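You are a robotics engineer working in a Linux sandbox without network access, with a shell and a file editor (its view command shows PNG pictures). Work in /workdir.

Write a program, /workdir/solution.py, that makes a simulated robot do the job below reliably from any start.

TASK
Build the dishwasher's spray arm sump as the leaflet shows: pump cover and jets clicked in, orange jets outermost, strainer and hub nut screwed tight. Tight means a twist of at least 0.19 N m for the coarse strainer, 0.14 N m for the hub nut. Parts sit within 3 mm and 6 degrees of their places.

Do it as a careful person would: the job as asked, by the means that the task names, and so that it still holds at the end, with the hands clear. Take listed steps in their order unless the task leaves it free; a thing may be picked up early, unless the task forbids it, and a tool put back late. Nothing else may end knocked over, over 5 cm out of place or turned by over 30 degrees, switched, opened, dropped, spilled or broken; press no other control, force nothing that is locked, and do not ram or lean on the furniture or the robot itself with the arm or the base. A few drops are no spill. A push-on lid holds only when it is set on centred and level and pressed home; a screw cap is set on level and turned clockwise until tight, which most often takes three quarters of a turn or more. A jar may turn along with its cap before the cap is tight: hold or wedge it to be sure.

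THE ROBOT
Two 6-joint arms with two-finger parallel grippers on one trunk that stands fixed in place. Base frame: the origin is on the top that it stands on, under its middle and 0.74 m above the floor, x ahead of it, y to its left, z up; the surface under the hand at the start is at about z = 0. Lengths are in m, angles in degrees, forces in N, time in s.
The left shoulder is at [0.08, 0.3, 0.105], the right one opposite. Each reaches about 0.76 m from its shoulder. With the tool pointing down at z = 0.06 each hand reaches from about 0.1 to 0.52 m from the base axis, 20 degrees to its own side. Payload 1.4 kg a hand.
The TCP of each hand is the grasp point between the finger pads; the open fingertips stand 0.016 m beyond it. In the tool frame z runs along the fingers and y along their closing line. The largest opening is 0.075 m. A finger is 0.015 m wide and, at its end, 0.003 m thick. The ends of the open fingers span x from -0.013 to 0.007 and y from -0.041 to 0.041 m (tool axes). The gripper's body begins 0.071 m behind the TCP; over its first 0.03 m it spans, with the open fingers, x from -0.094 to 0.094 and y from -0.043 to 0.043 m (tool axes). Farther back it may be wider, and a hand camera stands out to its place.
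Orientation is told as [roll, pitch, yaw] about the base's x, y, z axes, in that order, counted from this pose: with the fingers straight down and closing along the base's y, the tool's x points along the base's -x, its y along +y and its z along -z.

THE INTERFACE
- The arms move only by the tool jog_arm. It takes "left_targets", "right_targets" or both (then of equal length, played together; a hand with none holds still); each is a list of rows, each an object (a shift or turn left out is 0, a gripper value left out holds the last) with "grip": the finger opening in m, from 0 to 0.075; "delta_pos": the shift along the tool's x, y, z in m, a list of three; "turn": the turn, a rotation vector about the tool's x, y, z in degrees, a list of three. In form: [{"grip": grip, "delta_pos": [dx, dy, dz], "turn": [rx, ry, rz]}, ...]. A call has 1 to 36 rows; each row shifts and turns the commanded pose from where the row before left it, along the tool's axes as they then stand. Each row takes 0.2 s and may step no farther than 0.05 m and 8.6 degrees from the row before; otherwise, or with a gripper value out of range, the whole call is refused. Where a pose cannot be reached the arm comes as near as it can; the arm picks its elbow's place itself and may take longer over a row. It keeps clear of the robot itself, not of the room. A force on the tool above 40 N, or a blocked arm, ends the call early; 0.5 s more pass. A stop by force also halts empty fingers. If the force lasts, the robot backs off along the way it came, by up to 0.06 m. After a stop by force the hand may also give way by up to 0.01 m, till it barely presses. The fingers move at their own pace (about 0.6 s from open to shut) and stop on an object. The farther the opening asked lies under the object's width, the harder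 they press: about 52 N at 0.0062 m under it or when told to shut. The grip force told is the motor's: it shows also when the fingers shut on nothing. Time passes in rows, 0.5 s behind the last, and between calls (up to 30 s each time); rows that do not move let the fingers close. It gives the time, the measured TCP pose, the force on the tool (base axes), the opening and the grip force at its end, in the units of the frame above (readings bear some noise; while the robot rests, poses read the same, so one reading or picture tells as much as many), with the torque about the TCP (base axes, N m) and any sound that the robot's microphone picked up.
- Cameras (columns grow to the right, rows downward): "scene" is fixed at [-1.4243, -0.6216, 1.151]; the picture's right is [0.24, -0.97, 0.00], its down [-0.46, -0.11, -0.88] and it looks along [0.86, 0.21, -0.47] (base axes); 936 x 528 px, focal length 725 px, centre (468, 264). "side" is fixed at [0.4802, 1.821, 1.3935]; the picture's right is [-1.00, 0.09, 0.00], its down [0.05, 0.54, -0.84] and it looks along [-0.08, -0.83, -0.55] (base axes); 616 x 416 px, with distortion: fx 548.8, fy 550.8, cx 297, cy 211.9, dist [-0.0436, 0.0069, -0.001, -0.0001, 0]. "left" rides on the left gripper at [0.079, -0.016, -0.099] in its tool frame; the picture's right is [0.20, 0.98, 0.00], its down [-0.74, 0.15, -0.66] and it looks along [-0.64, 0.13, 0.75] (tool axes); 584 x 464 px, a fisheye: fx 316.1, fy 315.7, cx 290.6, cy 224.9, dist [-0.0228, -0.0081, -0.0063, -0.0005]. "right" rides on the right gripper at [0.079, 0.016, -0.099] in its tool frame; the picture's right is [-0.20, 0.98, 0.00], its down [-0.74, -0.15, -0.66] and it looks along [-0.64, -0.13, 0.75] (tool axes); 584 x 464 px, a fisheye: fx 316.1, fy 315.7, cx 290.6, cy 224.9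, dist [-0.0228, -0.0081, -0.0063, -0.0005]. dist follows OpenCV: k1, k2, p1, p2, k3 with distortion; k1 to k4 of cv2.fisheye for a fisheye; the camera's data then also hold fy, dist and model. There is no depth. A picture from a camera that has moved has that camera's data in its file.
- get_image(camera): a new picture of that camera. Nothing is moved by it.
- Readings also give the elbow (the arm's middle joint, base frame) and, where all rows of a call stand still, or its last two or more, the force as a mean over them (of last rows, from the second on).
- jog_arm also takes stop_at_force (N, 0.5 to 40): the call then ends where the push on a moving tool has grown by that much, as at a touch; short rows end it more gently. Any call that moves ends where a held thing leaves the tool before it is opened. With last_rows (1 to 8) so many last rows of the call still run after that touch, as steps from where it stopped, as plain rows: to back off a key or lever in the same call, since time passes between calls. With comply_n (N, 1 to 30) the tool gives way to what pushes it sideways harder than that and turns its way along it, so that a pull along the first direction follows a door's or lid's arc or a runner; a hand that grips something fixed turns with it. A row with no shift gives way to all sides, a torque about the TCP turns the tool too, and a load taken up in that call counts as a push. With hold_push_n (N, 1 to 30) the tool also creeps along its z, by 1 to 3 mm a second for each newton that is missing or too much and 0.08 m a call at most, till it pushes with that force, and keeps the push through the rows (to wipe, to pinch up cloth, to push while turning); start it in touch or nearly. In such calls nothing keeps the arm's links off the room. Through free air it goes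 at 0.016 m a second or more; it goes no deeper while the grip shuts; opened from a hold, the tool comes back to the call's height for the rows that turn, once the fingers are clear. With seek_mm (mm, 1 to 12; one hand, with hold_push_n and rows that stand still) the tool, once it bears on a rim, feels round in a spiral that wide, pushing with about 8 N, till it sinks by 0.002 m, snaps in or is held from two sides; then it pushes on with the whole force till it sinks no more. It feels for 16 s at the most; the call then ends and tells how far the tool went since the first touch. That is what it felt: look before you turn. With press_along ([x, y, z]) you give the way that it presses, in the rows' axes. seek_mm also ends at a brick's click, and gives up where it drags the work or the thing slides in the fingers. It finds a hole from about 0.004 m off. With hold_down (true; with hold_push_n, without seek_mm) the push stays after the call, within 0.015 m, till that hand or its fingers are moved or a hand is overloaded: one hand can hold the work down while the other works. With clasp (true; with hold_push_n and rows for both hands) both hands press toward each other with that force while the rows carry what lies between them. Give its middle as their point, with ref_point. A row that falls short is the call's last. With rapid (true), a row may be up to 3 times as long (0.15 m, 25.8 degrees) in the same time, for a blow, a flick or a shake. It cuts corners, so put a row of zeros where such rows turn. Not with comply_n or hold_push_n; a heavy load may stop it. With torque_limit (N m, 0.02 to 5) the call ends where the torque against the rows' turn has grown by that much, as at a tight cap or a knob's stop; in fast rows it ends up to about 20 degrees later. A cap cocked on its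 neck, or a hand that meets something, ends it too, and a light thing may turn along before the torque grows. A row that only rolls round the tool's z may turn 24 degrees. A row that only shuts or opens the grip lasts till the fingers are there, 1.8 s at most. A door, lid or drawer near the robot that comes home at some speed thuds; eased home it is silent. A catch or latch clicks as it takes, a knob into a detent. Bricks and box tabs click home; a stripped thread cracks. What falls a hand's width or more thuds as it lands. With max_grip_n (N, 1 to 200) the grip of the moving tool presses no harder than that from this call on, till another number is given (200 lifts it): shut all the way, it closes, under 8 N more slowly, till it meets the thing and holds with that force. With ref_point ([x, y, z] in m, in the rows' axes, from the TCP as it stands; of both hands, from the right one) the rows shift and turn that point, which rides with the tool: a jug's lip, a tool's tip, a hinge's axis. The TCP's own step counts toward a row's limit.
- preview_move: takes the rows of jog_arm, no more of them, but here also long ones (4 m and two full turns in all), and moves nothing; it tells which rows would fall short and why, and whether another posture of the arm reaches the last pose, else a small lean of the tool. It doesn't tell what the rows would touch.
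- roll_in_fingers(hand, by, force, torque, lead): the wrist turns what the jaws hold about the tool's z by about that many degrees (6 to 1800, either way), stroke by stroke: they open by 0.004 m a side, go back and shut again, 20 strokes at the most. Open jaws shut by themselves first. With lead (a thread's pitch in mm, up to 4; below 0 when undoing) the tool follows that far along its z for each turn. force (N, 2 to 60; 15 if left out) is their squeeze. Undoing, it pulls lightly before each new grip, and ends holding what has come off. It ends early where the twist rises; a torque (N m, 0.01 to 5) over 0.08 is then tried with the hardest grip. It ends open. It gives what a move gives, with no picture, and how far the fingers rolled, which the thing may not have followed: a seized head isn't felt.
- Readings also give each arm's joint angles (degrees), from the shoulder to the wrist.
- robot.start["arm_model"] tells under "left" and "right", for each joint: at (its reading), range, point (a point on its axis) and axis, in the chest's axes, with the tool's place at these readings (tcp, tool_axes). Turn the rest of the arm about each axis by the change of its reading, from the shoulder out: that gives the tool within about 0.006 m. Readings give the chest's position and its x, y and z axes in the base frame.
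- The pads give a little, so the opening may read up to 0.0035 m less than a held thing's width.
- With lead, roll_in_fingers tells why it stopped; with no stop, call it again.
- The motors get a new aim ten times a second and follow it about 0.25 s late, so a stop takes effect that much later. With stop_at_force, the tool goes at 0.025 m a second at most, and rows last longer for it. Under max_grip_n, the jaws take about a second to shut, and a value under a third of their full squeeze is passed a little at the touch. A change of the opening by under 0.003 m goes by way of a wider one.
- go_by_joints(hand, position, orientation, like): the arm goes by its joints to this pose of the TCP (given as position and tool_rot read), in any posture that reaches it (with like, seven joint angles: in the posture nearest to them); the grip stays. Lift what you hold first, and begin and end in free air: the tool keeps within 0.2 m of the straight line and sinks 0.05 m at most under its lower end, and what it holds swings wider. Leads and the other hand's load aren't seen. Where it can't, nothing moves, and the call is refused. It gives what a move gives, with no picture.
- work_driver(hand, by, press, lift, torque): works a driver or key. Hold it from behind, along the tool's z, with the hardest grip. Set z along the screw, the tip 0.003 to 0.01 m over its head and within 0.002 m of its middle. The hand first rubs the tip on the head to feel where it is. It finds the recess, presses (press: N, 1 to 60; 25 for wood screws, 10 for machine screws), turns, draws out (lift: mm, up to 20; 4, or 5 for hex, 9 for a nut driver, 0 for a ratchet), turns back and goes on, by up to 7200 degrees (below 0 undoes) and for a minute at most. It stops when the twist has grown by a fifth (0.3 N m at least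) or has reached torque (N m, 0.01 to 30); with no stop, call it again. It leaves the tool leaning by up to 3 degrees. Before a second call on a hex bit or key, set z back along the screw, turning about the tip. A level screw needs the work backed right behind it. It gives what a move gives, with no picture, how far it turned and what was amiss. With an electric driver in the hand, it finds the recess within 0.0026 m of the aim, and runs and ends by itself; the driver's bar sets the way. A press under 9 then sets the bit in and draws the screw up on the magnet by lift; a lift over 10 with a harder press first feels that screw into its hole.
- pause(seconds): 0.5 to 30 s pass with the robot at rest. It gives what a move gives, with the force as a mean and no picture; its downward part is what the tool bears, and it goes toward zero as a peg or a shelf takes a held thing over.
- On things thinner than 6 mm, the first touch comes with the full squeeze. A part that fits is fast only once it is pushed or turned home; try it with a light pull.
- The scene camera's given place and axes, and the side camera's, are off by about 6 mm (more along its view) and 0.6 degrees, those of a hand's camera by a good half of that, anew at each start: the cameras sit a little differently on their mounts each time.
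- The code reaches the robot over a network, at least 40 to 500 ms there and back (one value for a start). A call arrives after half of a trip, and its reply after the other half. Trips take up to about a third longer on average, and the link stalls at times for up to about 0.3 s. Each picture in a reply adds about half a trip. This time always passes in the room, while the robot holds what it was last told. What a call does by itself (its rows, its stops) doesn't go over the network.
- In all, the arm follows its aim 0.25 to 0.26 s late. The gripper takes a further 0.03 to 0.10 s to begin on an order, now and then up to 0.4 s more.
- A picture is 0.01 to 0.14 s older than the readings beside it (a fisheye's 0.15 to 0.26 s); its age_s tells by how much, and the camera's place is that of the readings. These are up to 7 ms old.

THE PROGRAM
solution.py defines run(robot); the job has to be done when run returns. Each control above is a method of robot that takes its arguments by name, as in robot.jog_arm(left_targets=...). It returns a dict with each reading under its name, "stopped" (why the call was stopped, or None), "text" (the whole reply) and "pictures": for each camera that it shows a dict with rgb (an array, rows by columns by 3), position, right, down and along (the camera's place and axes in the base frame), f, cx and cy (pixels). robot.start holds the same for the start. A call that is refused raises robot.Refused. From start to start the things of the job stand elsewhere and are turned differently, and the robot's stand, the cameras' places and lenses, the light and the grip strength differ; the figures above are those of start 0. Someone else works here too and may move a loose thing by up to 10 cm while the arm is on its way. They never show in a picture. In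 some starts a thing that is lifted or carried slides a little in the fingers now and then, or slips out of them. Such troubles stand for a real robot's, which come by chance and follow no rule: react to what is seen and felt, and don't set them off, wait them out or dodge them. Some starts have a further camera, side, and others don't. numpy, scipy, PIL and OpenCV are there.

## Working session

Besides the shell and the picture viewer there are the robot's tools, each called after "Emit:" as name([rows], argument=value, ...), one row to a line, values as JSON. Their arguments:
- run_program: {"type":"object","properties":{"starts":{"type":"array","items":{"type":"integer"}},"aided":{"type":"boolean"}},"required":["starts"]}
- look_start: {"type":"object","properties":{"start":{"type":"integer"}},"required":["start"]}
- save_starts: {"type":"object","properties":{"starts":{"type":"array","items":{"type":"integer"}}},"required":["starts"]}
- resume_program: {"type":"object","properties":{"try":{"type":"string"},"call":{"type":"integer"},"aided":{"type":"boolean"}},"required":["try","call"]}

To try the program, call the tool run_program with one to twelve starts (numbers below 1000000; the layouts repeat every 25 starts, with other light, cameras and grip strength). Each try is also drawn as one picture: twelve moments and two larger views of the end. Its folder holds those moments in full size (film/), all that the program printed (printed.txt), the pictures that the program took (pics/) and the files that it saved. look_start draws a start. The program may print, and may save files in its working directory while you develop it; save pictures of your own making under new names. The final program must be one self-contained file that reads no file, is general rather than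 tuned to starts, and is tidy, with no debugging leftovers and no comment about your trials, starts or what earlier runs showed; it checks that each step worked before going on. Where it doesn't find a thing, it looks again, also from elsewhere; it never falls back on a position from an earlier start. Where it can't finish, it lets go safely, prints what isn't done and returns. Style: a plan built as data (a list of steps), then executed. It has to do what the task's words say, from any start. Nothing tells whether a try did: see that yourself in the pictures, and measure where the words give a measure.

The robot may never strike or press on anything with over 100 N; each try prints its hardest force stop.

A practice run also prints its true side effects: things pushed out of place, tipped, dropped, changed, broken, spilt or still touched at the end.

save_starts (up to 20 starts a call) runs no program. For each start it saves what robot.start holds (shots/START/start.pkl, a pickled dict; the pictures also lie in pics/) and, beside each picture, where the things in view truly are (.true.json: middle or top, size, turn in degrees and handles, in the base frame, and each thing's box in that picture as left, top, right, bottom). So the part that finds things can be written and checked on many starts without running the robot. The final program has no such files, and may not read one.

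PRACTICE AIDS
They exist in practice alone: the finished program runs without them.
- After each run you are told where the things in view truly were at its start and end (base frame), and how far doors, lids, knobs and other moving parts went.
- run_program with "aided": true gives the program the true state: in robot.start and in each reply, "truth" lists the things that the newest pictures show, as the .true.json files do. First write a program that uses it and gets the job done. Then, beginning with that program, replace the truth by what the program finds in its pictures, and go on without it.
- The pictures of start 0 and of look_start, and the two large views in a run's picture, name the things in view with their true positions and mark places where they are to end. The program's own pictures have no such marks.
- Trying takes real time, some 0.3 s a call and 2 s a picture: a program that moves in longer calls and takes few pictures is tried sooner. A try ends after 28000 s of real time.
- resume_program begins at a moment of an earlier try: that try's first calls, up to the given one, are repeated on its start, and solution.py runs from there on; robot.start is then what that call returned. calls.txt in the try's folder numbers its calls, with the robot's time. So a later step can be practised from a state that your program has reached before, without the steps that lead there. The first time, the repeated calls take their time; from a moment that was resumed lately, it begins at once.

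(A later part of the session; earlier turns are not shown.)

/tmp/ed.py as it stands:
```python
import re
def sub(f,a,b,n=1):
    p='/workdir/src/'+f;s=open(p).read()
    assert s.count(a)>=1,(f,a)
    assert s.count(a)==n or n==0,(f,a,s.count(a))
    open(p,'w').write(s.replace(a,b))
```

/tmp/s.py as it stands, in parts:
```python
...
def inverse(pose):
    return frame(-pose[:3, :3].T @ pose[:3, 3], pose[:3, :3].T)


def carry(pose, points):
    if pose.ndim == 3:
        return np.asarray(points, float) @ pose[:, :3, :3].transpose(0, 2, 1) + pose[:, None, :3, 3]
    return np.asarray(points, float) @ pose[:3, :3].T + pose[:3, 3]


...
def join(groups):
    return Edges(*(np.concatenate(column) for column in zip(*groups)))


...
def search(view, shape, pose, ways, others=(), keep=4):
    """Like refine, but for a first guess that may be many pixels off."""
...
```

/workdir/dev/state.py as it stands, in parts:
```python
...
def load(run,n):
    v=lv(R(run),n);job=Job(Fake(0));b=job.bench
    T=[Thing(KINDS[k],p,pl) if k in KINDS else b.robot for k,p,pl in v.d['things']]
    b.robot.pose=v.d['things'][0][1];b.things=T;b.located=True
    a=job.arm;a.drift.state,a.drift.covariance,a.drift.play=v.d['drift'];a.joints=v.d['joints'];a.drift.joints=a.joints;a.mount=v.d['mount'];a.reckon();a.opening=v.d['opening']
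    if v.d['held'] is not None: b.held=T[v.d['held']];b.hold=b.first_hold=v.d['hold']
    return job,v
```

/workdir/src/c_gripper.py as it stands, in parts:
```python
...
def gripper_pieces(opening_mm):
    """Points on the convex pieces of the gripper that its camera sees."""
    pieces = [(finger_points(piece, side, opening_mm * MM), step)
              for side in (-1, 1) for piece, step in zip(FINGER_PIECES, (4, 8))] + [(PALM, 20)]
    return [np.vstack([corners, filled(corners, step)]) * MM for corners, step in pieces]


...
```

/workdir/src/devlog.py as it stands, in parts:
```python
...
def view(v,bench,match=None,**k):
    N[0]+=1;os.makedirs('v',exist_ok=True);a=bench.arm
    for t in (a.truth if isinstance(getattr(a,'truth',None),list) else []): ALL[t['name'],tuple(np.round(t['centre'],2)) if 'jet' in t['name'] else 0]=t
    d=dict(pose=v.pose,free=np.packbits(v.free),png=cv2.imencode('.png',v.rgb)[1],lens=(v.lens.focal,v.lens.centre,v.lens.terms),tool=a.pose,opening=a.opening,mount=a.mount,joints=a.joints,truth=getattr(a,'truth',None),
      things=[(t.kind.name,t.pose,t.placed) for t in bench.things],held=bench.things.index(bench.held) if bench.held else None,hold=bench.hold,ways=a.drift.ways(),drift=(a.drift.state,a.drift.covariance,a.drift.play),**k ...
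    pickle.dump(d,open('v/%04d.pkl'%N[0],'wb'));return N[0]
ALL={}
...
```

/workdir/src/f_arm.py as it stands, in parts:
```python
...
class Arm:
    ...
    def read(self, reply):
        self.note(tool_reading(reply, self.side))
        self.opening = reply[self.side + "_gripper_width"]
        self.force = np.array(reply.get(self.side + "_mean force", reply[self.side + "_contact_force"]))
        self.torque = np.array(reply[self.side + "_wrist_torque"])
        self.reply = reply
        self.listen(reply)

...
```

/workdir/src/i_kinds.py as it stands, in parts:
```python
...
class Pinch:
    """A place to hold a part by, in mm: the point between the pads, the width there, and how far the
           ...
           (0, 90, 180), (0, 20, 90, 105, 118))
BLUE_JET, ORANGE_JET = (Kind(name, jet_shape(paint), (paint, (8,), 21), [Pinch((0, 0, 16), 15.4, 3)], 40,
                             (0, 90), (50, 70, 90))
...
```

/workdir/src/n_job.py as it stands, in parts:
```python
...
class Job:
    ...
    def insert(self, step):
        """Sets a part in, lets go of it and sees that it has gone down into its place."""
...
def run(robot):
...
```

```bash
cd /workdir && f=runs/018_start166/dev.txt; S='s/hardest press[^|]*(\| stops so far: [0-9]+)?//; s/ resid \[[^]]*\]//; s/ way \[.*//; s/\.0([] ])/\1/g; s/  */ /g; s/the commanded pose is now the measured one//'; sed -n '1455,1500p' $f | grep -v "^  miss" | sed -E "$S" | cut -c1-220; echo ......; sed -n '1655,1682p;1815,1830p;1862,1876p' $f | grep -v "^  miss" | sed -E "$S" | cut -c1-220
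```

```text
 c678 r t1116 [454.6 -65.5 166.9] w14.3 g36 F [7.2 4.4 3.5] T[-0.02 0.04 -0.04] lag [0.3 -0.9 0.6 -0.7 0.6 0.7] 
 c679 r t1117 [454.1 -66 162.7] w14.3 g36 F [7.3 4.7 4.2] T[-0.06 0.04 -0.05] lag [0.3 -1.3 0.7 -0.8 0.7 0.7] 
 hold 0.85 34 0.89 35 centre [-0.3 -0.1 10.8] turn [0 -0.1 -0]
 look 680 0.74 93 moved [0.2 -0.1 0.3] [-0 -0 0] TRUE [462 -68 149] tilt 2 yaw -13 err [-3.6 1.9 -1.3]
 sight spray arm 0.74 137 by [-0 -0.1 -0.1] [0 0 -0] at [459.4 -157.8 123] TRUE [462 -159 124] tilt 0 yaw -90 err [-2.6 1.3 -0.9]
 seat off [-0.7 -0.3 14.1] [0.1 0.6 0.5]
 c681 r t1119 [454.3 -66 162.2] w14.3 g35 F [7 5.3 3.8] T[-0.01 0.06 -0.08] lag [0.3 -1.1 1.5 -1.3 0.6 0.3] 
 c682 r t1120 [454.2 -66 154.8] w14.3 g35 F [7.7 4 3.6] T[-0.05 0.03 -0.04] lag [0.3 -1 -0.3 -0.1 0.5 0.7] 
 c683 r t1122 [454.3 -65.7 161.4] w14.3 g35 F [6.8 5.2 4.8] T[-0.03 0.07 -0.05] lag [0.3 -1 0.9 -0.8 0.5 0.7] 
 c684 r t1124 [453.6 -66.2 152] w14.3 g36 F [5.8 3 3.3] T[-0.06 0.09 -0.08] lag [0.3 -1.1 1.1 -1.2 0.4 0.8] 
 probe got 2 3.68 [0 0 0]
 c685 r t1125 [454.4 -65.6 147.8] w14.3 g36 F [7.7 4.6 3.5] T[-0.04 0.05 -0.04] lag [0.2 -1.3 1.5 -1.2 0.6 0.9] 
 probe got -2.50 -0.54 [0 0 0]
 down -0.54
 c686 r t1127 [453.9 -65.8 144.5] w14.3 g35 F [4.3 3 6.6] T[-0.03 0.04 -0.07] lag [0.2 0.9 1.4 1.6 0.9 0.8] 
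 c687 r t1128 [454.4 -65.6 144.9] w14.3 g35 F [-1.1 -1.8 2.9] T[0.02 -0.01 -0.01] lag [0.3 0.9 0.8 0.6 0.6 0.6] 
 c688 r t1130 [453.8 -64.9 142.8] w14.3 g36 F [0.3 -0.2 15.6] T[-0.05 -0.02 -0.02] lag [0.1 5.3 3.8 4.9 1.7 0.5] 
 c689 r t1131 [453.9 -65 144.1] w14.3 g36 F [-0.9 0.3 4.5] T[-0.06 -0.02 -0.03] lag [0.3 1.2 1 0.8 0.7 0.6] 
 c690 r t1134 [453.1 -65.3 140.6] w14.3 g35 F [-0.1 -0.3 19.3] T[-0.05 -0.05 -0.03] lag [0.1 7 4.7 6.5 2.1 0.4] 
 c691 r t1134 [453.4 -65.2 143] w14.3 g35 F [-0.4 -1.1 4.5] T[-0.05 0.04 -0.03] lag [0.2 1.3 1.1 1 0.8 0.5] 
 c692 r t1137 [452.2 -65.5 138.3] w14.3 g35 F [-2 -1.5 21.9] T[-0.09 -0.04 -0.02] lag [0.1 7.8 5.6 7.2 2.5 0.3] 
 c693 r t1138 [453.4 -64.8 143.2] w14.3 g36 F [-1.6 -0.8 4.2] T[-0.07 0.01 -0.07] lag [0.2 1.6 1.2 1.2 0.8 0.4] 
 c694 r t1139 [454.8 -64.5 144.6] w14.3 g35 F [-1.9 -2.1 3.2] T[-0.03 0.02 -0.01] lag [0.2 0.9 1 0.5 0.7 0.4] 
 c695 r t1141 [455.3 -63.9 172.6] w14.3 g36 F [-7.3 -5.7 -5.8] T[0.00 -0.06 -0.03] lag [0.2 1.6 -0.9 0.9 0.7 0.4] 
 hold 0.89 35 0.91 36 centre [-0.4 -0.1 10.9] turn [0 -0.1 -0]
 look 696 0.78 93 moved [-0.9 -1.5 -1.2] [-0.3 0.3 -0] TRUE [463 -67 158] tilt 3 yaw -12 err [-3.8 1.6 -1.5]
 sight spray arm 0.79 148 by [0.3 -0.3 0.1] [0.1 -0 -0.2] at [459.7 -158.1 123] TRUE [462 -159 124] tilt 0 yaw -90 err [-2.6 1.2 -1]
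 seat off [-0.3 0.8 22.7] [0.5 -0.6 1.6]
 c697 r t1143 [455.2 -65.3 170.4] w14.3 g35 F [-7 -4.8 -3.3] T[0.02 -0.07 -0.08] lag [0.2 1.3 0.2 0.2 0.6 1] 
 c698 r t1145 [455.7 -65.5 164.4] w14.3 g35 F [-4.3 -2.6 -1.8] T[0.04 -0.08 -0.06] lag [0.2 1.3 -1 1.1 0.5 0.5] 
 c699 r t1146 [455 -65.9 164.1] w14.3 g35 F [-4.8 -4 -3.1] T[0.00 -0.07 -0.07] lag [0.2 1.1 -0.7 0.7 0.5 0.7] 
 hold 0.88 35 0.91 36 centre [-0.3 -0.1 10.8] turn [0 -0.1 -0]
 look 700 0.76 92 moved [0.3 0.9 0.8] [0.2 -0.2 0] TRUE [462 -67 151] tilt 2 yaw -11 err [-2.9 1.5 -1.6]
 sight spray arm 0.74 128 by [-0.3 -0.3 0.1] [0 0 0.1] at [459.5 -158.4 123.1] TRUE [462 -159 124] tilt 0 yaw -90 err [-2.3 0.9 -1]
 seat off [-0.1 0.8 15.5] [-0.6 0.7 2.7]
......
 c779 r t1275 [451 -67.1 162.1] w14.3 g36 F [-2.8 -0.7 -0.4] T[0.02 -0.08 0.05] lag [0.1 1.5 -0.8 0.9 -0.6 -0.6] 
 c780 r t1276 [449.5 -68 157.4] w14.3 g35 F [-8.6 -5.1 -5.1] T[0.03 -0.06 0.03] lag [0 1.1 -0.9 0.4 -0.5 -0.5] 
 c781 r t1277 [450 -67.6 159.7] w14.3 g35 F [-1.4 -0.7 -0.3] T[-0.02 0.02 0.02] lag [0.1 1.4 -1.1 0.7 -0.6 -0.6] 
 c782 r t1278 [449.9 -67.7 159.7] w14.3 g35 F [-4.1 -2.3 -3.2] T[0.05 -0.01 0.00] lag [0.1 1.4 -1.5 1 -0.5 0.8] 
 c783 r t1280 [453.7 -65.6 165.9] w14.3 g35 F [-7 -3 -3.1] T[0.07 -0.01 -0.03] lag [0 1.2 0 0.9 -0.5 0.7] 
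 c784 r t1282 [452.5 -66.9 152.5] w14.3 g35 F [-4.9 -3.2 -3.3] T[0.09 -0.02 -0.04] lag [0 1.3 -1 1.1 -0.3 0.9] 
 probe got 2 3.43 [-1 -0.3 0]
 c785 r t1283 [452.7 -66.7 149.4] w14.3 g35 F [-5.6 -4.1 -2.7] T[0.05 -0.09 0.08] lag [0 1.5 -1 1.2 -0.5 -0.7] 
 probe got -2.50 0.33 [-1 -0.3 0]
 down 0.33
 c786 r t1285 [452.6 -67 145.1] w14.3 g36 F [-3.3 -1.3 3.8] T[-0.05 -0.10 0.01] lag [0 2.9 0.2 2.4 -0.6 -0.6] heard: snap
 c787 r t1286 [452.3 -67.3 145] w14.3 g36 F [-3.9 -1.7 1.3] T[0.02 -0.01 0.04] lag [-0 1.3 0.1 0.9 -0.5 -0.5] heard: pop
 c788 r t1288 [452.6 -68.1 142.1] w14.3 g35 F [-3.8 -1.4 14.2] T[-0.11 -0.12 0.08] lag [-0.1 5.4 3.4 3.7 -1.1 -0.5] heard: snap
 c789 r t1289 [452.2 -68.3 143.4] w14.3 g36 F [0.5 1.9 7.3] T[-0.06 -0.01 0.01] lag [-0 1.6 0.7 1.3 -0.6 -0.5] heard: pop
 c790 r t1292 [451.7 -69.6 139.1] w14.3 g35 F [-0.7 0.3 21.4] T[-0.05 -0.12 0.02] lag [-0 7.3 4 5.1 -1.3 -0.4] 
 c791 r t1292 [452.9 -68.8 142.6] w14.3 g35 F [-0.8 0.4 6.6] T[-0.04 -0.01 -0.01] lag [0 1.7 1.3 1.3 -0.6 -0.3] 
 c792 r t1295 [451.7 -70.4 135.9] w14.7 g35 F [-2.5 0.7 23.4] T[-0.19 -0.21 -0.01] lag [-0.1 8.1 4.9 5.9 -1.6 -0.2] heard: snap
 c793 r t1296 [453.6 -69.2 142.3] w14.8 g35 F [5.5 4 10.5] T[-0.09 0.02 0.00] lag [0 2.1 1.1 1.5 -0.5 -0.2] heard: pop
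 c794 r t1296 [454.1 -68.9 143.8] w14.8 g35 F [5.2 3.3 9.3] T[-0.08 0.03 0.03] lag [0.1 1.4 0.6 1.1 -0.6 -0.2] 
 c795 r t1299 [454.5 -68.5 168.5] w14.8 g35 F [-8.6 -3.8 -5.7] T[0.06 -0.04 0.06] lag [0 2.5 -3.4 2.4 -0.5 -0.2] 
 hold 0.86 36 0.87 36 centre [-0.4 -0.1 10.9] turn [-0 -0.1 0]
 look 796 0.76 71 moved [0.1 0.3 2.7] [0.2 -0.4 0.1] TRUE [459 -68 154] tilt 2 yaw 42 err [-3.3 2.2 0.6]
 sight spray arm 0.80 95 by [-0.2 -0.6 -0.3] [0 -0 -1.3] at [461 -156.5 122.7] TRUE [463 -160 124] tilt 0 yaw -88 err [-1.8 4.1 -0.9]
 c855 r t1373 [449.5 -65.6 160.3] w14.8 g35 F [3.4 2.6 1.3] T[0.00 0.02 0.10] lag [0.1 -1.3 0.8 0.7 -0.6 -0.7] 
 c856 r t1375 [448.7 -66.1 153] w14.8 g36 F [-1.5 -1.5 0.4] T[-0.03 0.07 0.04] lag [0.1 1.5 0.6 0.9 -0.7 -0.7] 
 probe got 2 4.18 [-0 0 0]
 c857 r t1377 [450.8 -65.2 147.2] w14.8 g35 F [-3.6 -3.4 -0.3] T[-0.03 0.10 0.10] lag [0 1.5 0.7 0.8 -0.6 -1] 
 probe got -2.50 -1.60 [-0 0 0]
 down -1.60
 c858 r t1379 [451.5 -64.4 144] w14.8 g36 F [-4.9 -4.2 4.2] T[-0.01 0.00 0.06] lag [0 2.9 2.1 2 0.1 -0.8] heard: snap
 c859 r t1380 [452 -64.1 145.5] w14.8 g35 F [-3.2 -3.9 2.1] T[-0.02 0.03 0.01] lag [-0 1.2 1.1 0.6 0.3 -0.5] 
 c860 r t1381 [452.2 -64 146.2] w14.8 g36 F [-4.7 -5 -0.8] T[-0.04 0.00 0.04] lag [-0 1.1 1.1 0.4 0.3 -0.5] heard: pop
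 c861 r t1383 [456.1 -61.6 171.2] w14.8 g36 F [-6.9 -6.1 -5.5] T[-0.03 -0.06 0.03] lag [0 0.5 1.2 0.4 0.5 -0.6] 
 hold 0.85 35 0.86 36 centre [-0.4 -0.1 10.8] turn [-0 -0.1 0]
 look 862 0.76 108 moved [0.1 0.5 0.9] [0 -0.2 0.1] TRUE [464 -65 157] tilt 3 yaw -24 err [-3.6 2.3 -0.3]
 sight spray arm 0.83 182 by [-0.7 1.1 -0.2] [-0 0 -2.8] at [459.5 -157.2 123.2] TRUE [463 -160 124] tilt 0 yaw -90 err [-2.8 1.7 -0.6]
 seat off [1.8 2.4 22.8] [-0.3 -0.9 -11]
 c877 r t1402 [451.5 -65.8 154.2] w14.8 g35 F [7.3 4.3 5.5] T[-0.02 0.10 0.07] lag [-0.2 -1 1.1 -1.4 0.5 -0.9] 
 probe got 2 5.76 [-0.2 -1 0]
 c878 r t1404 [451.7 -65.7 151.9] w14.8 g36 F [-1.4 -1.8 2.7] T[-0.04 -0.06 0.01] lag [-0.2 1.2 1.3 1.1 1.2 -0.9] 
 c879 r t1405 [451.8 -65.7 152.2] w14.8 g35 F [1.6 0.4 4.4] T[-0.05 0.02 -0.01] lag [-0.1 1.3 0.4 0.9 0.7 -0.7] 
 pressed 3.75
 c880 r t1406 [452.1 -64.6 151.9] w14.8 g35 F [-3 -3.3 1.6] T[-0.02 -0.03 0.08] lag [-0.3 1.9 0.4 0.9 0.9 -1.4] 
 probe got -2.50 3.47 [-0.2 -1 0]
 c881 r t1408 [452.7 -63.8 145.6] w14.8 g35 F [0.1 -0.1 6.6] T[-0.12 -0.02 0.02] lag [-0.4 2.8 1.6 2.2 1.4 -1.1] heard: snap
 c882 r t1409 [452.7 -63.9 145.9] w14.8 g35 F [-1.2 -0.6 3.8] T[-0.05 0.06 -0.04] lag [-0.2 1.2 0.7 0.7 0.7 -0.7] 
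 pressed -2.57
 down -2.57
 c883 r t1410 [452.9 -63.8 146.1] w14.8 g35 F [-1.2 -0.8 3.7] T[-0.08 0.09 0.00] lag [-0.2 1.1 0.8 0.6 0.5 -0.6] 
 c884 r t1411 [452.8 -63.8 146.1] w14.8 g35 F [-1.4 -1.3 2.5] T[-0.11 0.06 -0.01] lag [-0.2 1.1 0.7 0.6 0.6 -0.6] 
 c885 r t1412 [453.3 -61.9 146.1] w28.5 g0 F [-1.8 -1 2.7] T[-0.04 0.01 -0.02] lag [-0.3 1.1 0.7 1.4 0 -0.5] {'max_grip_n': 200} 
 c886 r t1414 [442.4 -57.8 175.4] w28.5 g0 F [-6.1 -6.4 -4.8] T[0.03 -0.04 0.09] lag [0.1 1.2 -0.5 0.8 -0.7 -0.9] 
```

```bash
cd /workdir && cat src/c_gripper.py && grep -n "def jet_shape" -A8 src/g_parts.py && grep -n "def spray_arm_shape" -A16 src/g_parts.py; cat src/h_room.py; cat dev/py; cat dev/state.py
```

```text
from b_shapes import *  # DEV


# ---------------------------------------------------------------- the gripper, in the tool frame

OPEN, TIP = 0.075, 0.016
FINGER_BACK = [(5.35, 2.8, 16), (5.9, 7.3, -11.4), (6.1, 24.8, -53.5)]
FINGER_FRONT = [(5.35, 0, 16), (5.4, 3.25, -58)]
FINGER_FAR = [(-5.35, 0, 16), (-17.5, 0.1, 3), (-51.9, 2.3, -36)]
FINGER_PIECES = [
    [(5.4, 0, 16), (5.4, 2.8, 16), (-5.4, 0, 16), (-5.4, 2.8, 16), (5.9, 7.3, -11.4),
     (5.4, 1, -11.4), (-17.5, 0, 3), (-30, 1, -11.4), (-30, 7, -11.4)],
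    [(5.9, 7.3, -11.4), (5.4, 1, -11.4), (-30, 1, -11.4), (-30, 7, -11.4), (6.1, 25, -53),
     (6, 25.5, -76), (5.4, 3, -76), (-74, 3.5, -60), (-74, 25, -62)],
]
PALM = [(x, y, z) for x in (-90, 9) for y in (-48, 48) for z in (-68, -104)]


def finger_points(points, side, opening):
    return (np.array(points, float) + Y * opening / MM / 2) * [1, side, 1]


def finger_shape(opening):
    shape = Shape()
    for side in (-1, 1):
        back, front, far = (finger_points(points, side, opening)
                            for points in (FINGER_BACK, FINGER_FRONT, FINGER_FAR))
        pad, slope = (0, -side, -0.06), (-1, 0, 0.7)
        for start, end, face, other, step in (
                (back[0], back[1], X, (0, side, 0.15), 2), (back[1], back[2], X, (0, side, 0.46), 2),
                (front[0], front[1], X, pad, 2), (front[0], back[0], X, Z, 1),
                (front[0], far[0], pad, Z, 1.5), (far[0], far[1], pad, slope, 2),
                (far[1], far[2], pad, slope, 3)):
            shape.line(start, end, face, other, BLACK, None, step)
    return shape


def filled(corners, step):
    """Points, about a step apart, along all lines between the corners of a convex piece."""
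    points = np.vstack([np.linspace(a, b, int(np.linalg.norm(b - a) / step) + 2)
                        for a, b in combinations(np.array(corners, float), 2)])
    return points[np.unique(np.rint(points / step), axis=0, return_index=True)[1]]


@lru_cache(None)
def gripper_pieces(opening_mm):
    """Points on the convex pieces of the gripper that its camera sees."""
    pieces = [(finger_points(piece, side, opening_mm * MM), step)
              for side in (-1, 1) for piece, step in zip(FINGER_PIECES, (4, 8))] + [(PALM, 20)]
    return [np.vstack([corners, filled(corners, step)]) * MM for corners, step in pieces]


@lru_cache(None)
def hand_points(side, opening_mm):
    """Points all over a hand, with its wrist, its camera and the camera's bar."""
    camera = np.array([87, 17 if side == "right" else -17, -109])
    box = camera + 17 * unit(list(product((-1, 0, 1), repeat=3)))
    bar = np.linspace((-44, 0, -102), camera + 7 * Z, 14)
    wrist = [heading(angle) * 32 + (-44, 0, z) for angle in range(0, 360, 45) for z in (-125, -160, -195)]
    return np.vstack([*gripper_pieces(opening_mm), np.vstack([box, bar, wrist]) * MM])
113:def jet_shape(paint):
114-    shape = Shape().lathe([(3.5, 0), (4.5, 2.3), (4.5, 8), (7.75, 8), (7.75, 18.7), (5.7, 22)], paint)
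115-    return shape.hole(1.6, 22)
116-
117-
118-def cup_shape():
119-    shape = Shape().lathe([(27.5, 0), (27.5, 85)], EITHER, bore=26, crease=LIGHT)
120-    return shape.hole(26, 85)
121-
97:def spray_arm_shape():
98-    half = [(150, 9.3), (144, 14.4), (4, 22.1), (-4, 22.1), (-144, 14.4), (-150, 9.3)]
99-    shape = Shape().prism(half + [(-x, -y) for x, y in half], 0, 16.2, WHITE, step=5).hole(8.9, 16.2)
100-    for side in (-1, 1):
101-        for x in JET_HOLES:
102-            shape.hole(5.4, 16.2, (side * x, 0))
103-        for near in range(0, 150, 25):
104-            width, ends = 21 - near / 19, sorted([side * near, side * (near + 25)])
105-            shape.solid((ends[0], -width, 0), (ends[1], width, 16.2))
106-    return shape
107-
108-
109-def nut_shape():
110-    return Shape().lathe([(16.1, 0), (16.1, 18.4), (14.1, 21.8)], BLACK).hole(8.5, 0, up=-1)
111-
112-
113-def jet_shape(paint):
from c_gripper import *  # DEV


# ---------------------------------------------------------------- keeping clear

class Room:
    """A height map of all that stands on the table. What is clear here is clear straight up, too."""

    CORNER, SIZE = np.array([-0.15, -0.85]), (1400, 900)
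    MARGINS = np.array([0, 2, 4, 6, 9, 13, 20])

    def __init__(self, solids):
        top = np.zeros(self.SIZE, np.uint8)
        pieces = [carry(pose, piece) for shape, pose in solids for piece in shape.pieces()]
        for piece in sorted(pieces, key=lambda points: points[:, 2].max()):
            hull = cv2.convexHull(np.rint((piece[:, :2] - self.CORNER) / MM).astype(np.int32))
            cv2.fillConvexPoly(top, hull, int(np.clip(round(piece[:, 2].max() / MM), 0, 255)))
        self.levels = []
        for margin in range(self.MARGINS[-1] + 1):
            if margin in self.MARGINS:
                self.levels.append(top.ravel())
            top = cv2.dilate(top, cv2.getStructuringElement(margin % 2, (3, 3)))

    def cells(self, points):
        cell = np.clip(np.rint((points[..., :2] - self.CORNER) / MM), 0, np.flip(self.SIZE) - 1)
        return (cell[..., 1] * self.SIZE[1] + cell[..., 0]).astype(int)

    def height(self, points):
        return self.levels[0][self.cells(points)] * MM

    def clearance(self, poses, points):
        """For each pose, how many mm its points keep clear sideways, and half of that downward."""
        points = carry(poses, points)
        cells, heights = self.cells(points), np.minimum(points[..., 2] / MM, 254)
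        kept, left = np.full(len(poses), -1), np.arange(len(poses))
        for margin, level in zip(self.MARGINS, self.levels):
            left = left[(heights[left] >= level[cells[left]] + margin / 2).all(1)]
            kept[left] = margin
        return kept
#!/bin/bash
cd /workdir/dev; PYTHONPATH=$PYTHONPATH:/workdir/dev:/workdir/src exec python "$@"
"""rebuilds a Job from a logged view"""
from vw import *
from fake import Fake
import n_job,m_choosing,devlog,time,os
from n_job import *
os.chdir('/tmp')
def load(run,n):
    v=lv(R(run),n);job=Job(Fake(0));b=job.bench
    T=[Thing(KINDS[k],p,pl) if k in KINDS else b.robot for k,p,pl in v.d['things']]
    b.robot.pose=v.d['things'][0][1];b.things=T;b.located=True
    a=job.arm;a.drift.state,a.drift.covariance,a.drift.play=v.d['drift'];a.joints=v.d['joints'];a.drift.joints=a.joints;a.mount=v.d['mount'];a.reckon();a.opening=v.d['opening']
    if v.d['held'] is not None: b.held=T[v.d['held']];b.hold=b.first_hold=v.d['hold']
    return job,v
```

```bash
cd /workdir && cat > dev/jets.py <<'E'
import re,glob,pickle,sys,numpy as np
from n_job import *
for f in sorted(sum((glob.glob('/workdir/runs/%s_*/dev.txt'%r) for r in sys.argv[1:]),[])):
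    L=open(f).read().split('\n');run=f.split('/')[-2]
    starts=[i for i,l in enumerate(L) if l.startswith('=====')]+[len(L)]
    out=[]
    for a,b in zip(starts,starts[1:]):
        if 'jet' not in L[a]: continue
        seg=L[a:b];last=None;ev=''
        idx=[i for i,l in enumerate(seg) if l.startswith('  down')]
        if not idx: continue
        looks=[int(l.split()[1]) for l in seg[:idx[0]] if l.startswith('  look')]
        d=pickle.load(open(f.replace('dev.txt','v/%04d.pkl'%looks[-1]),'rb'))
        pts=np.vstack(gripper_pieces(15));q=carry(inverse(d['hold']),pts)
        low=q[:,2].min()*1000-8
        lean=np.degrees(np.arctan2(d['hold'][0,2],-d['hold'][2,2]))
        for l in seg:
            if l.startswith('  down'): ev+='d'
            if 'heard' in l:
                m=re.search(r'F \[(.*?)\]',l);ev+=('S%.0f'%float(m.group(1).split()[2]) if 'snap' in l else '')+('P' if 'pop' in l else '')
        out.append('%+.1f/%+.0f %s'%(low,lean,ev))
    print(run[4:],' | '.join(out))
E
dev/py jets.py 016 017 018
```

```text
start100 +2.6/-15 dS5 | +3.6/-25 dS7 | +2.6/-19 dS5 | +1.5/-24 dS2 | +2.5/-20 dS9 | +1.3/-35 dS6 | +1.7/-35 PdS8
start101 +2.5/-20 dS3 | +1.7/-20 dS5 | +2.5/-19 dS5
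start104 +2.3/-14 dS4 | +1.1/-25 dS6 | +5.1/-20 dS3 | +1.9/-26 dS3 | +1.1/-25 PddS6 | +2.1/-20 dS5 | -0.0/-69 dS7
start109 
start114 +2.6/-20 dS7 | +3.3/-25 dS6 | +1.9/-20 dS4 | +1.4/-30 dS2 | +2.3/-15 dS3 | +1.9/-35 dS8d
start117 
start120 +1.8/-14 dS6 | +1.0/-27 dS6 | +2.5/-25 dS6 | +1.1/-24 S-1dP | +3.3/-24 dS18 | +3.7/-20 dS6 | +2.6/-30 dS6
start122 
start103 +2.3/-20 S7d | +3.6/-20 dS4 | +2.9/-19 S6d | +1.3/-25 dS8PdS3 | +2.7/-20 dS6 | +1.7/-30 ddS4
start108 +3.0/-21 dS8 | +1.9/-24 dS7 | +1.8/-20 dS5 | +2.6/-25 dS4 | +1.9/-20 dS4 | +2.3/-30 dS5
start109 
start110 +5.5/-20 dS5 | +2.3/-25 dS6 | +3.9/-20 dS4 | +3.2/-25 S7d | +2.1/-20 dS6 | +0.8/-30 dS3PS2
start113 
start115 +1.6/-27 ddS3 | +2.3/-19 dS4 | +1.6/-25 S6d | +2.2/-20 dS8 | +2.9/-30 dS3 | +1.3/-20 S5d
start117 +4.9/-20 S7d | +1.8/-25 S7d | +1.5/-20 dS12 | +2.1/-25 dS6 | +2.3/-20 dS5 | +1.6/-30 dS9d
start118 +2.7/-25 dS7 | +3.0/-20 dS6 | +2.3/-24 dS3 | +1.4/-20 dS4 | +0.6/-31 S8d | +2.3/-14 dS2
start119 +1.6/-21 dS5 | +4.1/-25 dS4 | +3.1/-20 dS4 | +2.7/-25 dS3 | +2.3/-20 S8d | +2.3/-30 dS4
start123 +0.8/-20 ddS7 | +0.4/-20 dS3 | +1.5/-25 dS7 | +2.8/-20 dS5 | +1.2/-30 dS5 | +3.0/-19 dS7
start126 +2.7/-20 dS7 | +1.7/-25 dS6 | +2.3/-20 dS4 | +3.0/-26 dS8 | +0.9/-20 dS6P | +0.4/-21 ddd | +0.4/-21 ddd | +0.5/-21 ddd | +2.8/-14 ddS3 | +3.2/-60 S6d
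start147 +3.2/-21 dS7 | +2.4/-25 dS7 | +1.7/-19 dS6 | +1.2/-30 ddS5 | +3.3/-20 S8d | +1.9/-24 dS5
start151 +2.3/-20 S4d | +0.6/-20 ddS2P | +3.0/-25 S2PdS6 | +2.8/-20 dS7 | +3.3/-25 dS6 | +1.5/-20 dS5 | +2.7/-25 dS4
start154 +4.4/-20 dS3 | +2.1/-19 dS6 | +1.7/-30 S3d | +3.8/-20 dS8 | +3.1/-30 dS4 | +2.4/-20 dS5
start158 +1.0/-20 dS6 | +2.1/-25 dS9 | +2.9/-20 dS3 | +2.9/-24 S6d | +2.5/-19 dS5 | +0.9/-29 S6d
start159 +1.9/-20 dS7 | +1.5/-25 S4d | +4.3/-20 dS7 | +4.2/-26 dS6 | +2.2/-20 dS7 | +2.5/-30 dS6
start160 
start163 
start164 +3.9/-20 S10d | +3.4/-25 dS4 | +1.9/-20 S5d | +2.1/-25 dS11 | +3.9/-20 dS5 | +2.7/-26 S4d
start166 +3.8/-20 dS6 | +2.2/-25 dS8 | +2.3/-20 dS4 | +0.9/-25 ddd | +1.0/-25 ddS4PS14PS23Pd | +0.9/-25 dS4PS7d | +3.1/-20 dS8 | +2.3/-30 dS4
start167 +3.7/-20 S9d | +2.5/-20 S3d | +2.5/-19 dS6 | +2.3/-25 dS8 | +5.5/-20 S7d | +0.8/-34 S8d
start168 
start170 +3.2/-20 dS7 | +3.0/-27 dS8 | +4.0/-21 S4d | +2.7/-25 dS7 | +2.0/-20 dS5 | +2.3/-25 S1d
start172 +1.9/-25 dS8 | +1.7/-20 dS6 | +2.8/-25 dS3 | +2.7/-21 dS5 | +1.6/-29 S4d | +1.2/-19 dS6
```

```bash
cd /workdir && python3 - <<'E'
import sys; sys.path.insert(0,'/tmp')
from ed import sub
sub('i_kinds.py','[Pinch((0, 0, 16), 15.4, 3)]','[Pinch((0, 0, 17), 15.4, 3)]')
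E
f=runs/018_start166/dev.txt; S='s/hardest press[^|]*(\| stops so far: [0-9]+)?//; s/ resid \[[^]]*\]//; s/\.0([] ])/\1/g; s/  */ /g; s/the commanded pose is now the measured one//'; sed -n '1501,1535p' $f | sed -E "$S" | cut -c1-200
```

```text
 miss [-0.6 -0.1 -4.5 0.6 -0.7 -2.7] way [0 1 -1 1 0 1] fr [3.2 12.3 8.7 7.9 6.9 7.1]
 c701 r t1148 [455 -65.2 161.6] w14.3 g35 F [-4.6 -4.2 -2.7] T[-0.02 -0.08 0.02] lag [0.2 1.2 -0.7 0.7 0.5 -0.7] 
 miss [-0.9 -0.2 -1.9 0.8 -1 -2.7] way [0 1 -1 1 0 -1] fr [3.2 12.3 8.7 7.9 6.9 7.1]
 c702 r t1148 [454.2 -65.4 161] w14.3 g35 F [-3.5 -2.8 -1.7] T[0.00 -0.03 0.09] lag [0.1 1.4 -1.1 1.2 0.6 -0.7] 
 miss [-0 0 -1.3 0.8 -1.2 -2.3] way [0 1 1 1 0 -1] fr [3.2 12.3 8.7 7.9 6.9 7.1]
 c703 r t1150 [454.6 -65.3 150.5] w14.3 g35 F [-5.7 -4.7 -3.8] T[-0.04 -0.05 0.06] lag [0.2 0.5 1.7 -0.2 0.5 -0.7] 
 probe got 2 1.67 [-0.7 0.7 0]
 c704 r t1152 [454.9 -64.9 146.9] w14.3 g35 F [-7.4 -5.1 -2.1] T[0.01 -0.04 0.03] lag [0.2 1.1 1.7 -0.2 0.5 -0.8] 
 probe got -2.50 -1.97 [-0.7 0.7 0]
 down -1.97
 c705 r t1154 [454.8 -64.8 144.3] w14.3 g35 F [-4.7 -3.4 3.9] T[-0.01 0.03 0.07] lag [0.2 2.7 2.9 1 1 -0.8] 
 c706 r t1155 [455.1 -64.6 146.7] w14.3 g35 F [-7.8 -4.6 -3.7] T[-0.03 -0.05 0.04] lag [0.1 1 1.3 0.3 0.7 -0.6] 
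 c707 r t1157 [454.1 -64.8 141.8] w14.3 g35 F [1.3 1.1 16.4] T[-0.14 0.00 0.06] lag [0.2 4.8 4.7 2.8 1.8 -0.7] 
 c708 r t1158 [454.5 -64.6 144.8] w14.3 g35 F [-4.6 -3.4 0] T[-0.02 -0.05 0.00] lag [0.2 1.2 1.3 0.3 0.7 -0.6] 
 c709 r t1160 [453.3 -64.7 140] w14.3 g36 F [-2.9 -2.6 17.4] T[-0.13 0.00 0.09] lag [0 5.9 6.4 2.9 2.3 -0.8] 
 c710 r t1161 [454.7 -63.9 146] w14.3 g35 F [-6.8 -6.1 -3] T[0.01 -0.06 0.06] lag [0.1 0.7 2.6 -0.3 0.9 -0.4] 
 c711 r t1163 [453 -64.9 138.9] w14.3 g35 F [-2.5 -1.8 20.1] T[-0.12 -0.03 0.04] lag [0.1 6.7 7.3 2.8 2.8 -0.8] 
 c712 r t1164 [454.5 -64 146] w14.3 g36 F [-7.3 -6 -4.6] T[0.01 -0.13 0.04] lag [0.2 0.7 2.8 -0.4 0.7 -0.5] 
 c713 r t1165 [455.2 -63.5 148.6] w14.3 g35 F [-4.9 -4.2 -2.2] T[-0.06 -0.02 0.06] lag [0.1 0 2.5 -1.4 0.6 -0.4] 
 c714 r t1167 [475.7 -50.4 178.8] w14.3 g35 F [-3.6 -2.7 -1.2] T[-0.03 -0.08 0.00] lag [0.2 -0 3.1 -0.8 0.7 -0.4] 
 hold 0.89 35 0.91 36 centre [-0.4 -0.1 10.9] turn [-0.1 -0.1 0]
 look 715 0.88 53 moved [1.4 0.4 2.1] [0.3 -0.5 -0.1] TRUE [483 -53 165] tilt 3 yaw -12 err [-2.7 2.1 -0.7]
 sight spray arm 0.82 130 by [0.1 0 -0.1] [0.1 0 -1.3] at [459.5 -158.4 123] TRUE [462 -159 124] tilt 0 yaw -92 err [-2.5 0.6 -0.9]
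 seat off [19.1 15.7 30.4] [0.7 -0.8 2.8]
 c716 r t1170 [458.1 -64.7 171] w14.3 g35 F [7.4 6.5 4.6] T[-0.02 0.10 0.11] lag [0 -2.1 2.8 -1.5 -0.7 -0.9] 
 miss [-1.4 -1.4 -7.2 0.1 -0.3 -0.5] way [-1 -1 1 -1 -1 -1] fr [3.2 12.3 8.7 7.9 6.9 7.1]
 c717 r t1171 [457.2 -66.2 164] w14.3 g35 F [8.4 5.1 4.8] T[0.01 0.10 0.06] lag [-0.4 -1.1 0.5 -0.4 -0.7 -0.7] 
 miss [-0.3 0.4 -0.2 0.1 -0.8 3.5] way [-1 -1 1 -1 -1 -1] fr [3.2 12.3 8.7 7.9 6.9 7.1]
 hold 0.83 33 0.87 34 centre [-0.2 -0.1 10.8] turn [-0 -0.1 0]
 look 718 0.76 104 moved [-1 0.8 -1] [-0.1 0.2 0.2] TRUE [464 -68 149] tilt 2 yaw -18 err [-3.5 1.9 -0.9]
 sight spray arm 0.74 150 by [0 0 0.2] [-0.1 0 -0.1] at [459.6 -158.4 123.2] TRUE [462 -159 124] tilt 0 yaw -92 err [-2.5 0.6 -1]
 seat off [-1.2 0.3 14.1] [-0.1 1 -3.3]
 miss [1.4 -1.7 -3.1 0.1 -1 3.3] way [-1 -1 1 -1 -1 -1] fr [3.2 12.3 8.7 7.9 6.9 7.1]
 c719 r t1173 [457.8 -67.3 161.3] w14.3 g35 F [4.7 3.3 2.5] T[0.01 0.06 0.09] lag [-0.3 -1 1 -0.7 -0.6 -0.8] 
 miss [-0.6 0.4 -1.6 0.2 -0.4 6.6] way [-1 -1 1 -1 -1 -1] fr [3.2 12.3 8.7 7.9 6.9 7.1]
```

```bash
cd /workdir && dev/ar 018_start160 1 75 3 | cut -c1-170
```

```text
 seat off [-2.3 0.2 20.7] [-0.1 0 2.6]
 c97 r t161 [383 -172.6 83.1] w18.9 g16 F [0.4 -0.1 -3.2] 
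 c98 r t162 [385.1 -172 85.3] w18.9 g16 F [0 -0.2 -2.2] 
 c99 r t163 [384.8 -172.1 84.7] w18.9 g16 F [-4.3 -2.9 -2.9] 
 hold 0.83 23 0.83 23 centre [-0 -0.1 9.5] turn [-0 0 0]
 look 100 0.79 444 moved [-0 0.2 0.2] [0 -0 0] TRUE [393 -163 68] tilt 1 yaw -146 err [-6.2 -9.1 -0]
 seat off [0.3 0.5 23.2] [-0.1 -0.5 3.7]
 c101 r t166 [385 -171.9 84.9] w18.9 g17 F [0.6 -0.5 0.5] 
 c102 r t167 [383.5 -172.5 78.8] w18.9 g17 F [0.6 -0.2 2.3] 
 c103 r t169 [384.1 -172.4 71.3] w18.9 g16 F [0.5 0.4 2.9] 
 probe got 7 9.46 [-2 -0.3 0]
 c104 r t172 [385.2 -171.8 70.2] w18.9 g16 F [-0.6 0.8 10.4] 
 probe got -2.50 8.37 [-2 -0.3 0]
 c105 r t174 [385.2 -171.6 69.5] w18.9 g17 F [0.5 0.2 15.3] 
 c106 r t175 [385.3 -171.5 69.8] w18.9 g17 F [-0.2 -0.8 6.2] 
 pressed 8.02
 down 8.02
 c107 r t176 [385.3 -171.5 69.8] w18.9 g16 F [-2.5 -0.5 1.9] 
 hold 0.81 16 0.85 17 centre [0 -0.1 9.5] turn [-0 -0 0]
 look 108 0.77 396 moved [-0.7 -0.5 0.2] [-0.1 0 -0] TRUE [393 -163 53] tilt 1 yaw -146 err [-6.4 -9.2 -0]
 seat off [0.2 0.4 8.2] [-0.1 -1.1 3.9]
 c109 r t179 [383 -172.6 79.1] w18.9 g17 F [0.1 -0.2 -3.6] 
 hold 0.86 24 0.88 24 centre [-0.1 -0.1 9.5] turn [-0.1 0 0]
 look 110 0.78 427 moved [-0.6 -0.2 -1.1] [-0.1 0.1 0] TRUE [391 -164 61] tilt 1 yaw -146 err [-6.6 -8.9 0.1]
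 seat off [-2.1 -0.4 16.3] [-0.3 -0.4 4]
 c111 r t181 [383.3 -172.5 81.7] w18.9 g17 F [0.2 0.2 -3.1] 
 c112 r t182 [385.2 -171.7 84.4] w18.9 g16 F [-0.3 -2.2 -3.1] 
 hold 0.88 24 0.88 24 centre [-0 -0.2 9.5] turn [-0 0.1 0]
 look 113 0.79 439 moved [0.1 -0 0.3] [0 -0.1 0] TRUE [393 -163 68] tilt 1 yaw -146 err [-6.1 -9 -0.4]
 seat off [0.5 0.6 22.8] [-0.1 -1.1 4]
 c114 r t185 [385.3 -170.7 82.3] w18.9 g17 F [-5.6 -1.1 -1.9] 
 c115 r t186 [388.2 -175.4 76] w18.9 g16 F [-6.1 -2.2 -2.9] 
 c116 r t188 [388 -173.8 76.6] w18.9 g17 F [-4.1 0.1 -3.2] 
 c117 r t189 [387.5 -173.7 74.1] w18.9 g17 F [-6.3 -1.1 -0.4] 
 probe got 7 12.28 [1.9 -1.2 0]
 c118 r t192 [387 -173.6 73] w18.9 g16 F [-6.6 -1.6 4.5] 
 c119 r t193 [387.3 -173.4 73.9] w18.9 g16 F [-1.6 -0.3 2.6] 
 pressed 12.02
 down 12.02
 c120 r t194 [387.4 -173.4 74] w18.9 g17 F [-0.9 -0.6 3.1] 
 hold 0.82 22 0.84 23 centre [0.1 -0.1 9.4] turn [0 0.1 -0]
 look 121 0.78 407 moved [-0.7 1.7 0.5] [0.2 0 0.2] TRUE [395 -163 57] tilt 2 yaw -152 err [-7.1 -8.8 0.1]
 seat off [0.8 0.9 12.3] [0.4 1.6 -2.3]
 c122 r t196 [386.7 -171.7 81.4] w18.9 g17 F [-0.5 0 -3.3] 
 hold 0.84 23 0.84 23 centre [0 -0.1 9.4] turn [-0 0.1 0]
 look 123 0.79 434 moved [-0.2 0.1 -0.9] [0 0.1 -0] TRUE [394 -163 64] tilt 2 yaw -153 err [-6.6 -8.7 -0.2]
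 seat off [0.3 1 19] [0.3 1.9 -2.3]
 c124 r t198 [386.3 -172 81.5] w18.9 g17 F [-0.1 1.3 -3.3] 
 c125 r t199 [385.7 -172.6 82.7] w18.9 g17 F [-0.2 0.8 -3.2] 
 c126 r t200 [386.9 -172.1 84.2] w18.9 g16 F [-0.5 0.6 -3.2] 
 c127 r t202 [387 -172.5 84.7] w18.9 g17 F [0.6 1 -3.2] 
 c128 r t203 [387.1 -172.6 84.9] w18.9 g17 F [1.6 0.8 -3.2] 
 hold 0.82 22 0.83 23 centre [-0 -0.1 9.5] turn [-0.1 0 0]
 look 129 0.79 452 moved [-0.3 0.1 0.1] [0 -0 0] TRUE [395 -164 68] tilt 2 yaw -151 err [-7.1 -8.6 -0.1]
 seat off [0.8 0 23.1] [0.2 1.8 -1.1]
TROUBLE the check valve does not go in 
===== insert check valve 1
 c130 r t208 [353.8 -192.1 246.4] w18.9 g17 F [4.8 -0.6 3.1] 
 hold 0.84 23 0.84 23 centre [0.1 -0.1 9.3] turn [-0 0.1 0]
```

```bash
cd /workdir && awk '/===== insert check valve 0/,/===== insert impeller 0/' runs/018_start160/dev.txt | grep -E "^  down|seat off|^  look .*TRUE|SEATED|^seat|^grasp|sight check" | sed -E 's/ resid \[[^]]*\]//; s/moved \[[^]]*\] \[[^]]*\]//; s/\.0([] ])/\1/g' | cut -c1-150 | awk '/^  look/{l=$0;next} /seat off/{print l, $0; next} {print}' | cut -c1-170; grep -n "def valve_shape" -A5 src/g_parts.py; grep -n "VALVE_SEAT" src/g_parts.py
```

```text
grasp check valve width 19.30 tool z [10.5 13 -98.6] joints [-37.6 11.4 92.9 75.4 9.6 97.8]
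  sight check valve 0.89 30 by [0.2 0.3 -0.1] [0.1 -0.1 0.1] at [308.5 -508 35.5] TRUE [323 -500 35] tilt 0 yaw -90 err [-14.7 -8.3 0.5]
  sight check valve 0.88 29 by [-0.2 -0.3 0.2] [0 -0.1 0] at [308.3 -508.3 35.6] TRUE [323 -500 35] tilt 0 yaw -90 err [-14.5 -8 0.5]
  sight check valve 0.86 28 by [-0.1 -0 0.1] [0.2 0 -0] at [308.2 -508.3 35.7] TRUE [323 -500 35] tilt 0 yaw -90 err [-14.7 -8.3 0.6]
seat 55.59 joints [21.5 14 88.5 63.8 -5.7 -22.5]
  look 34 0.80 478  TRUE [383 -160 85] tilt 5 yaw -150 err [-5.7 -9.7 -1.1]   seat off [-9.5 3 39.1] [0.5 0.7 0.6]
  look 37 0.77 452  TRUE [393 -164 66] tilt 5 yaw -150 err [-5.3 -9.4 -0.5]   seat off [2.3 -0.7 20.8] [0.3 -5.1 0.4]
  look 41 0.78 440  TRUE [391 -165 66] tilt 0 yaw -151 err [-5.1 -9 -0.4]   seat off [-0.7 -1.5 20.8] [-0.4 0.1 -0.6]
  down 12.66
  look 48 0.77 403  TRUE [392 -163 58] tilt 2 yaw -152 err [-5.1 -9 -0.4]   seat off [-0.3 0.6 12.8] [-0.3 2.1 -1.9]
  look 50 0.79 424  TRUE [392 -164 63] tilt 2 yaw -152 err [-5.7 -9.1 -0.1]   seat off [-0.9 -0.5 18.1] [-0.3 2.4 -2.1]
  look 59 0.78 430  TRUE [391 -165 62] tilt 1 yaw -150 err [-5 -9.5 -0.3]   seat off [-0.6 -1.8 16.9] [0.4 0 0.3]
  down 6.52
  look 68 0.76 387  TRUE [391 -163 52] tilt 2 yaw -146 err [-4.6 -9.2 -0.6]   seat off [0.3 0.6 6.6] [0.5 -2.2 3.8]
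  look 70 0.77 432  TRUE [388 -164 62] tilt 1 yaw -146 err [-4.8 -9.1 -0.1]   seat off [-3.1 -0.5 17.1] [0.2 -1.2 3.9]
  look 73 0.79 452  TRUE [392 -163 67] tilt 0 yaw -149 err [-5.5 -8.8 -0.8]   seat off [-0.2 0.9 21.4] [0.3 0.1 1.1]
  down 13.00
  look 79 0.79 419  TRUE [395 -164 58] tilt 2 yaw -151 err [-5.9 -8.8 0.1]   seat off [1.9 -0.2 13.3] [-0.2 2.1 -0.5]
  look 81 0.80 465  TRUE [396 -164 68] tilt 2 yaw -151 err [-5.5 -9.1 -0.3]   seat off [3.3 -0.6 22.9] [-0.2 2.1 -0.7]
  look 85 0.79 452  TRUE [392 -163 65] tilt 0 yaw -148 err [-5.3 -9.2 0.1]   seat off [-0.1 0.4 20.3] [0.1 0.3 1.8]
  down 8.13
  look 94 0.77 403  TRUE [393 -163 54] tilt 1 yaw -148 err [-6.3 -9.3 -0.4]   seat off [0.2 0.4 8.8] [0.1 -0.7 2.4]
  look 96 0.79 448  TRUE [390 -163 66] tilt 0 yaw -148 err [-5.6 -9.4 -0.5]   seat off [-2.3 0.2 20.7] [-0.1 0 2.6]
  look 100 0.79 444  TRUE [393 -163 68] tilt 1 yaw -146 err [-6.2 -9.1 -0]   seat off [0.3 0.5 23.2] [-0.1 -0.5 3.7]
  down 8.02
  look 108 0.77 396  TRUE [393 -163 53] tilt 1 yaw -146 err [-6.4 -9.2 -0]   seat off [0.2 0.4 8.2] [-0.1 -1.1 3.9]
  look 110 0.78 427  TRUE [391 -164 61] tilt 1 yaw -146 err [-6.6 -8.9 0.1]   seat off [-2.1 -0.4 16.3] [-0.3 -0.4 4]
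  look 113 0.79 439  TRUE [393 -163 68] tilt 1 yaw -146 err [-6.1 -9 -0.4]   seat off [0.5 0.6 22.8] [-0.1 -1.1 4]
  down 12.02
  look 121 0.78 407  TRUE [395 -163 57] tilt 2 yaw -152 err [-7.1 -8.8 0.1]   seat off [0.8 0.9 12.3] [0.4 1.6 -2.3]
  look 123 0.79 434  TRUE [394 -163 64] tilt 2 yaw -153 err [-6.6 -8.7 -0.2]   seat off [0.3 1 19] [0.3 1.9 -2.3]
  look 129 0.79 452  TRUE [395 -164 68] tilt 2 yaw -151 err [-7.1 -8.6 -0.1]   seat off [0.8 0 23.1] [0.2 1.8 -1.1]
seat 49.79 joints [23 18.2 83 72.3 7.6 50]
  look 133 0.66 371  TRUE [394 -164 84] tilt 1 yaw -76 err [-6.7 -8.9 -0.1]   seat off [0.5 -0.1 39.1] [1 0.5 -1]
  look 137 0.63 305  TRUE [392 -164 61] tilt 0 yaw -74 err [-6.1 -9.1 0.2]   seat off [-0.7 -0.5 16.4] [-0.2 -0.1 1.3]
  down 0.92
  look 141 0.58 245  TRUE [393 -163 45] tilt 1 yaw -74 err [-6.1 -9.5 0.1]   seat off [0.3 0.1 0.3] [-0.1 -0.3 1.4]
  sight check valve 0.98 32 by [0.8 0.2 -0.7] [0 -0 0] at [387.4 -172.4 44.1] TRUE [393 -163 45] tilt 0 yaw -73 err [-6.3 -9.6 -0.2]
  SEATED [0.8 0.2 -0.7]
55:def valve_shape():
56-    return Shape().lathe([(3, 0), (5, 4), (5, 14.2), (9.65, 14.2), (9.65, 26.2), (8.2, 28.6)], RED)
57-
58-
59-def impeller_shape():
60-    shape = Shape().lathe([(17.25, 0), (17.25, 3.1)], GREEN).tube(11, 3, 10)
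9:PUMP, VALVE_SEAT, WELL, POST = (5.3, -68.3), (-39.7, -2.9), (-9.6, 74.4), (32.6, 0.1)
27:    for at, z, radius, bore in ((PUMP, 36.4, 23.8, 20.3), (VALVE_SEAT, 43.4, 11.1, 6),
```

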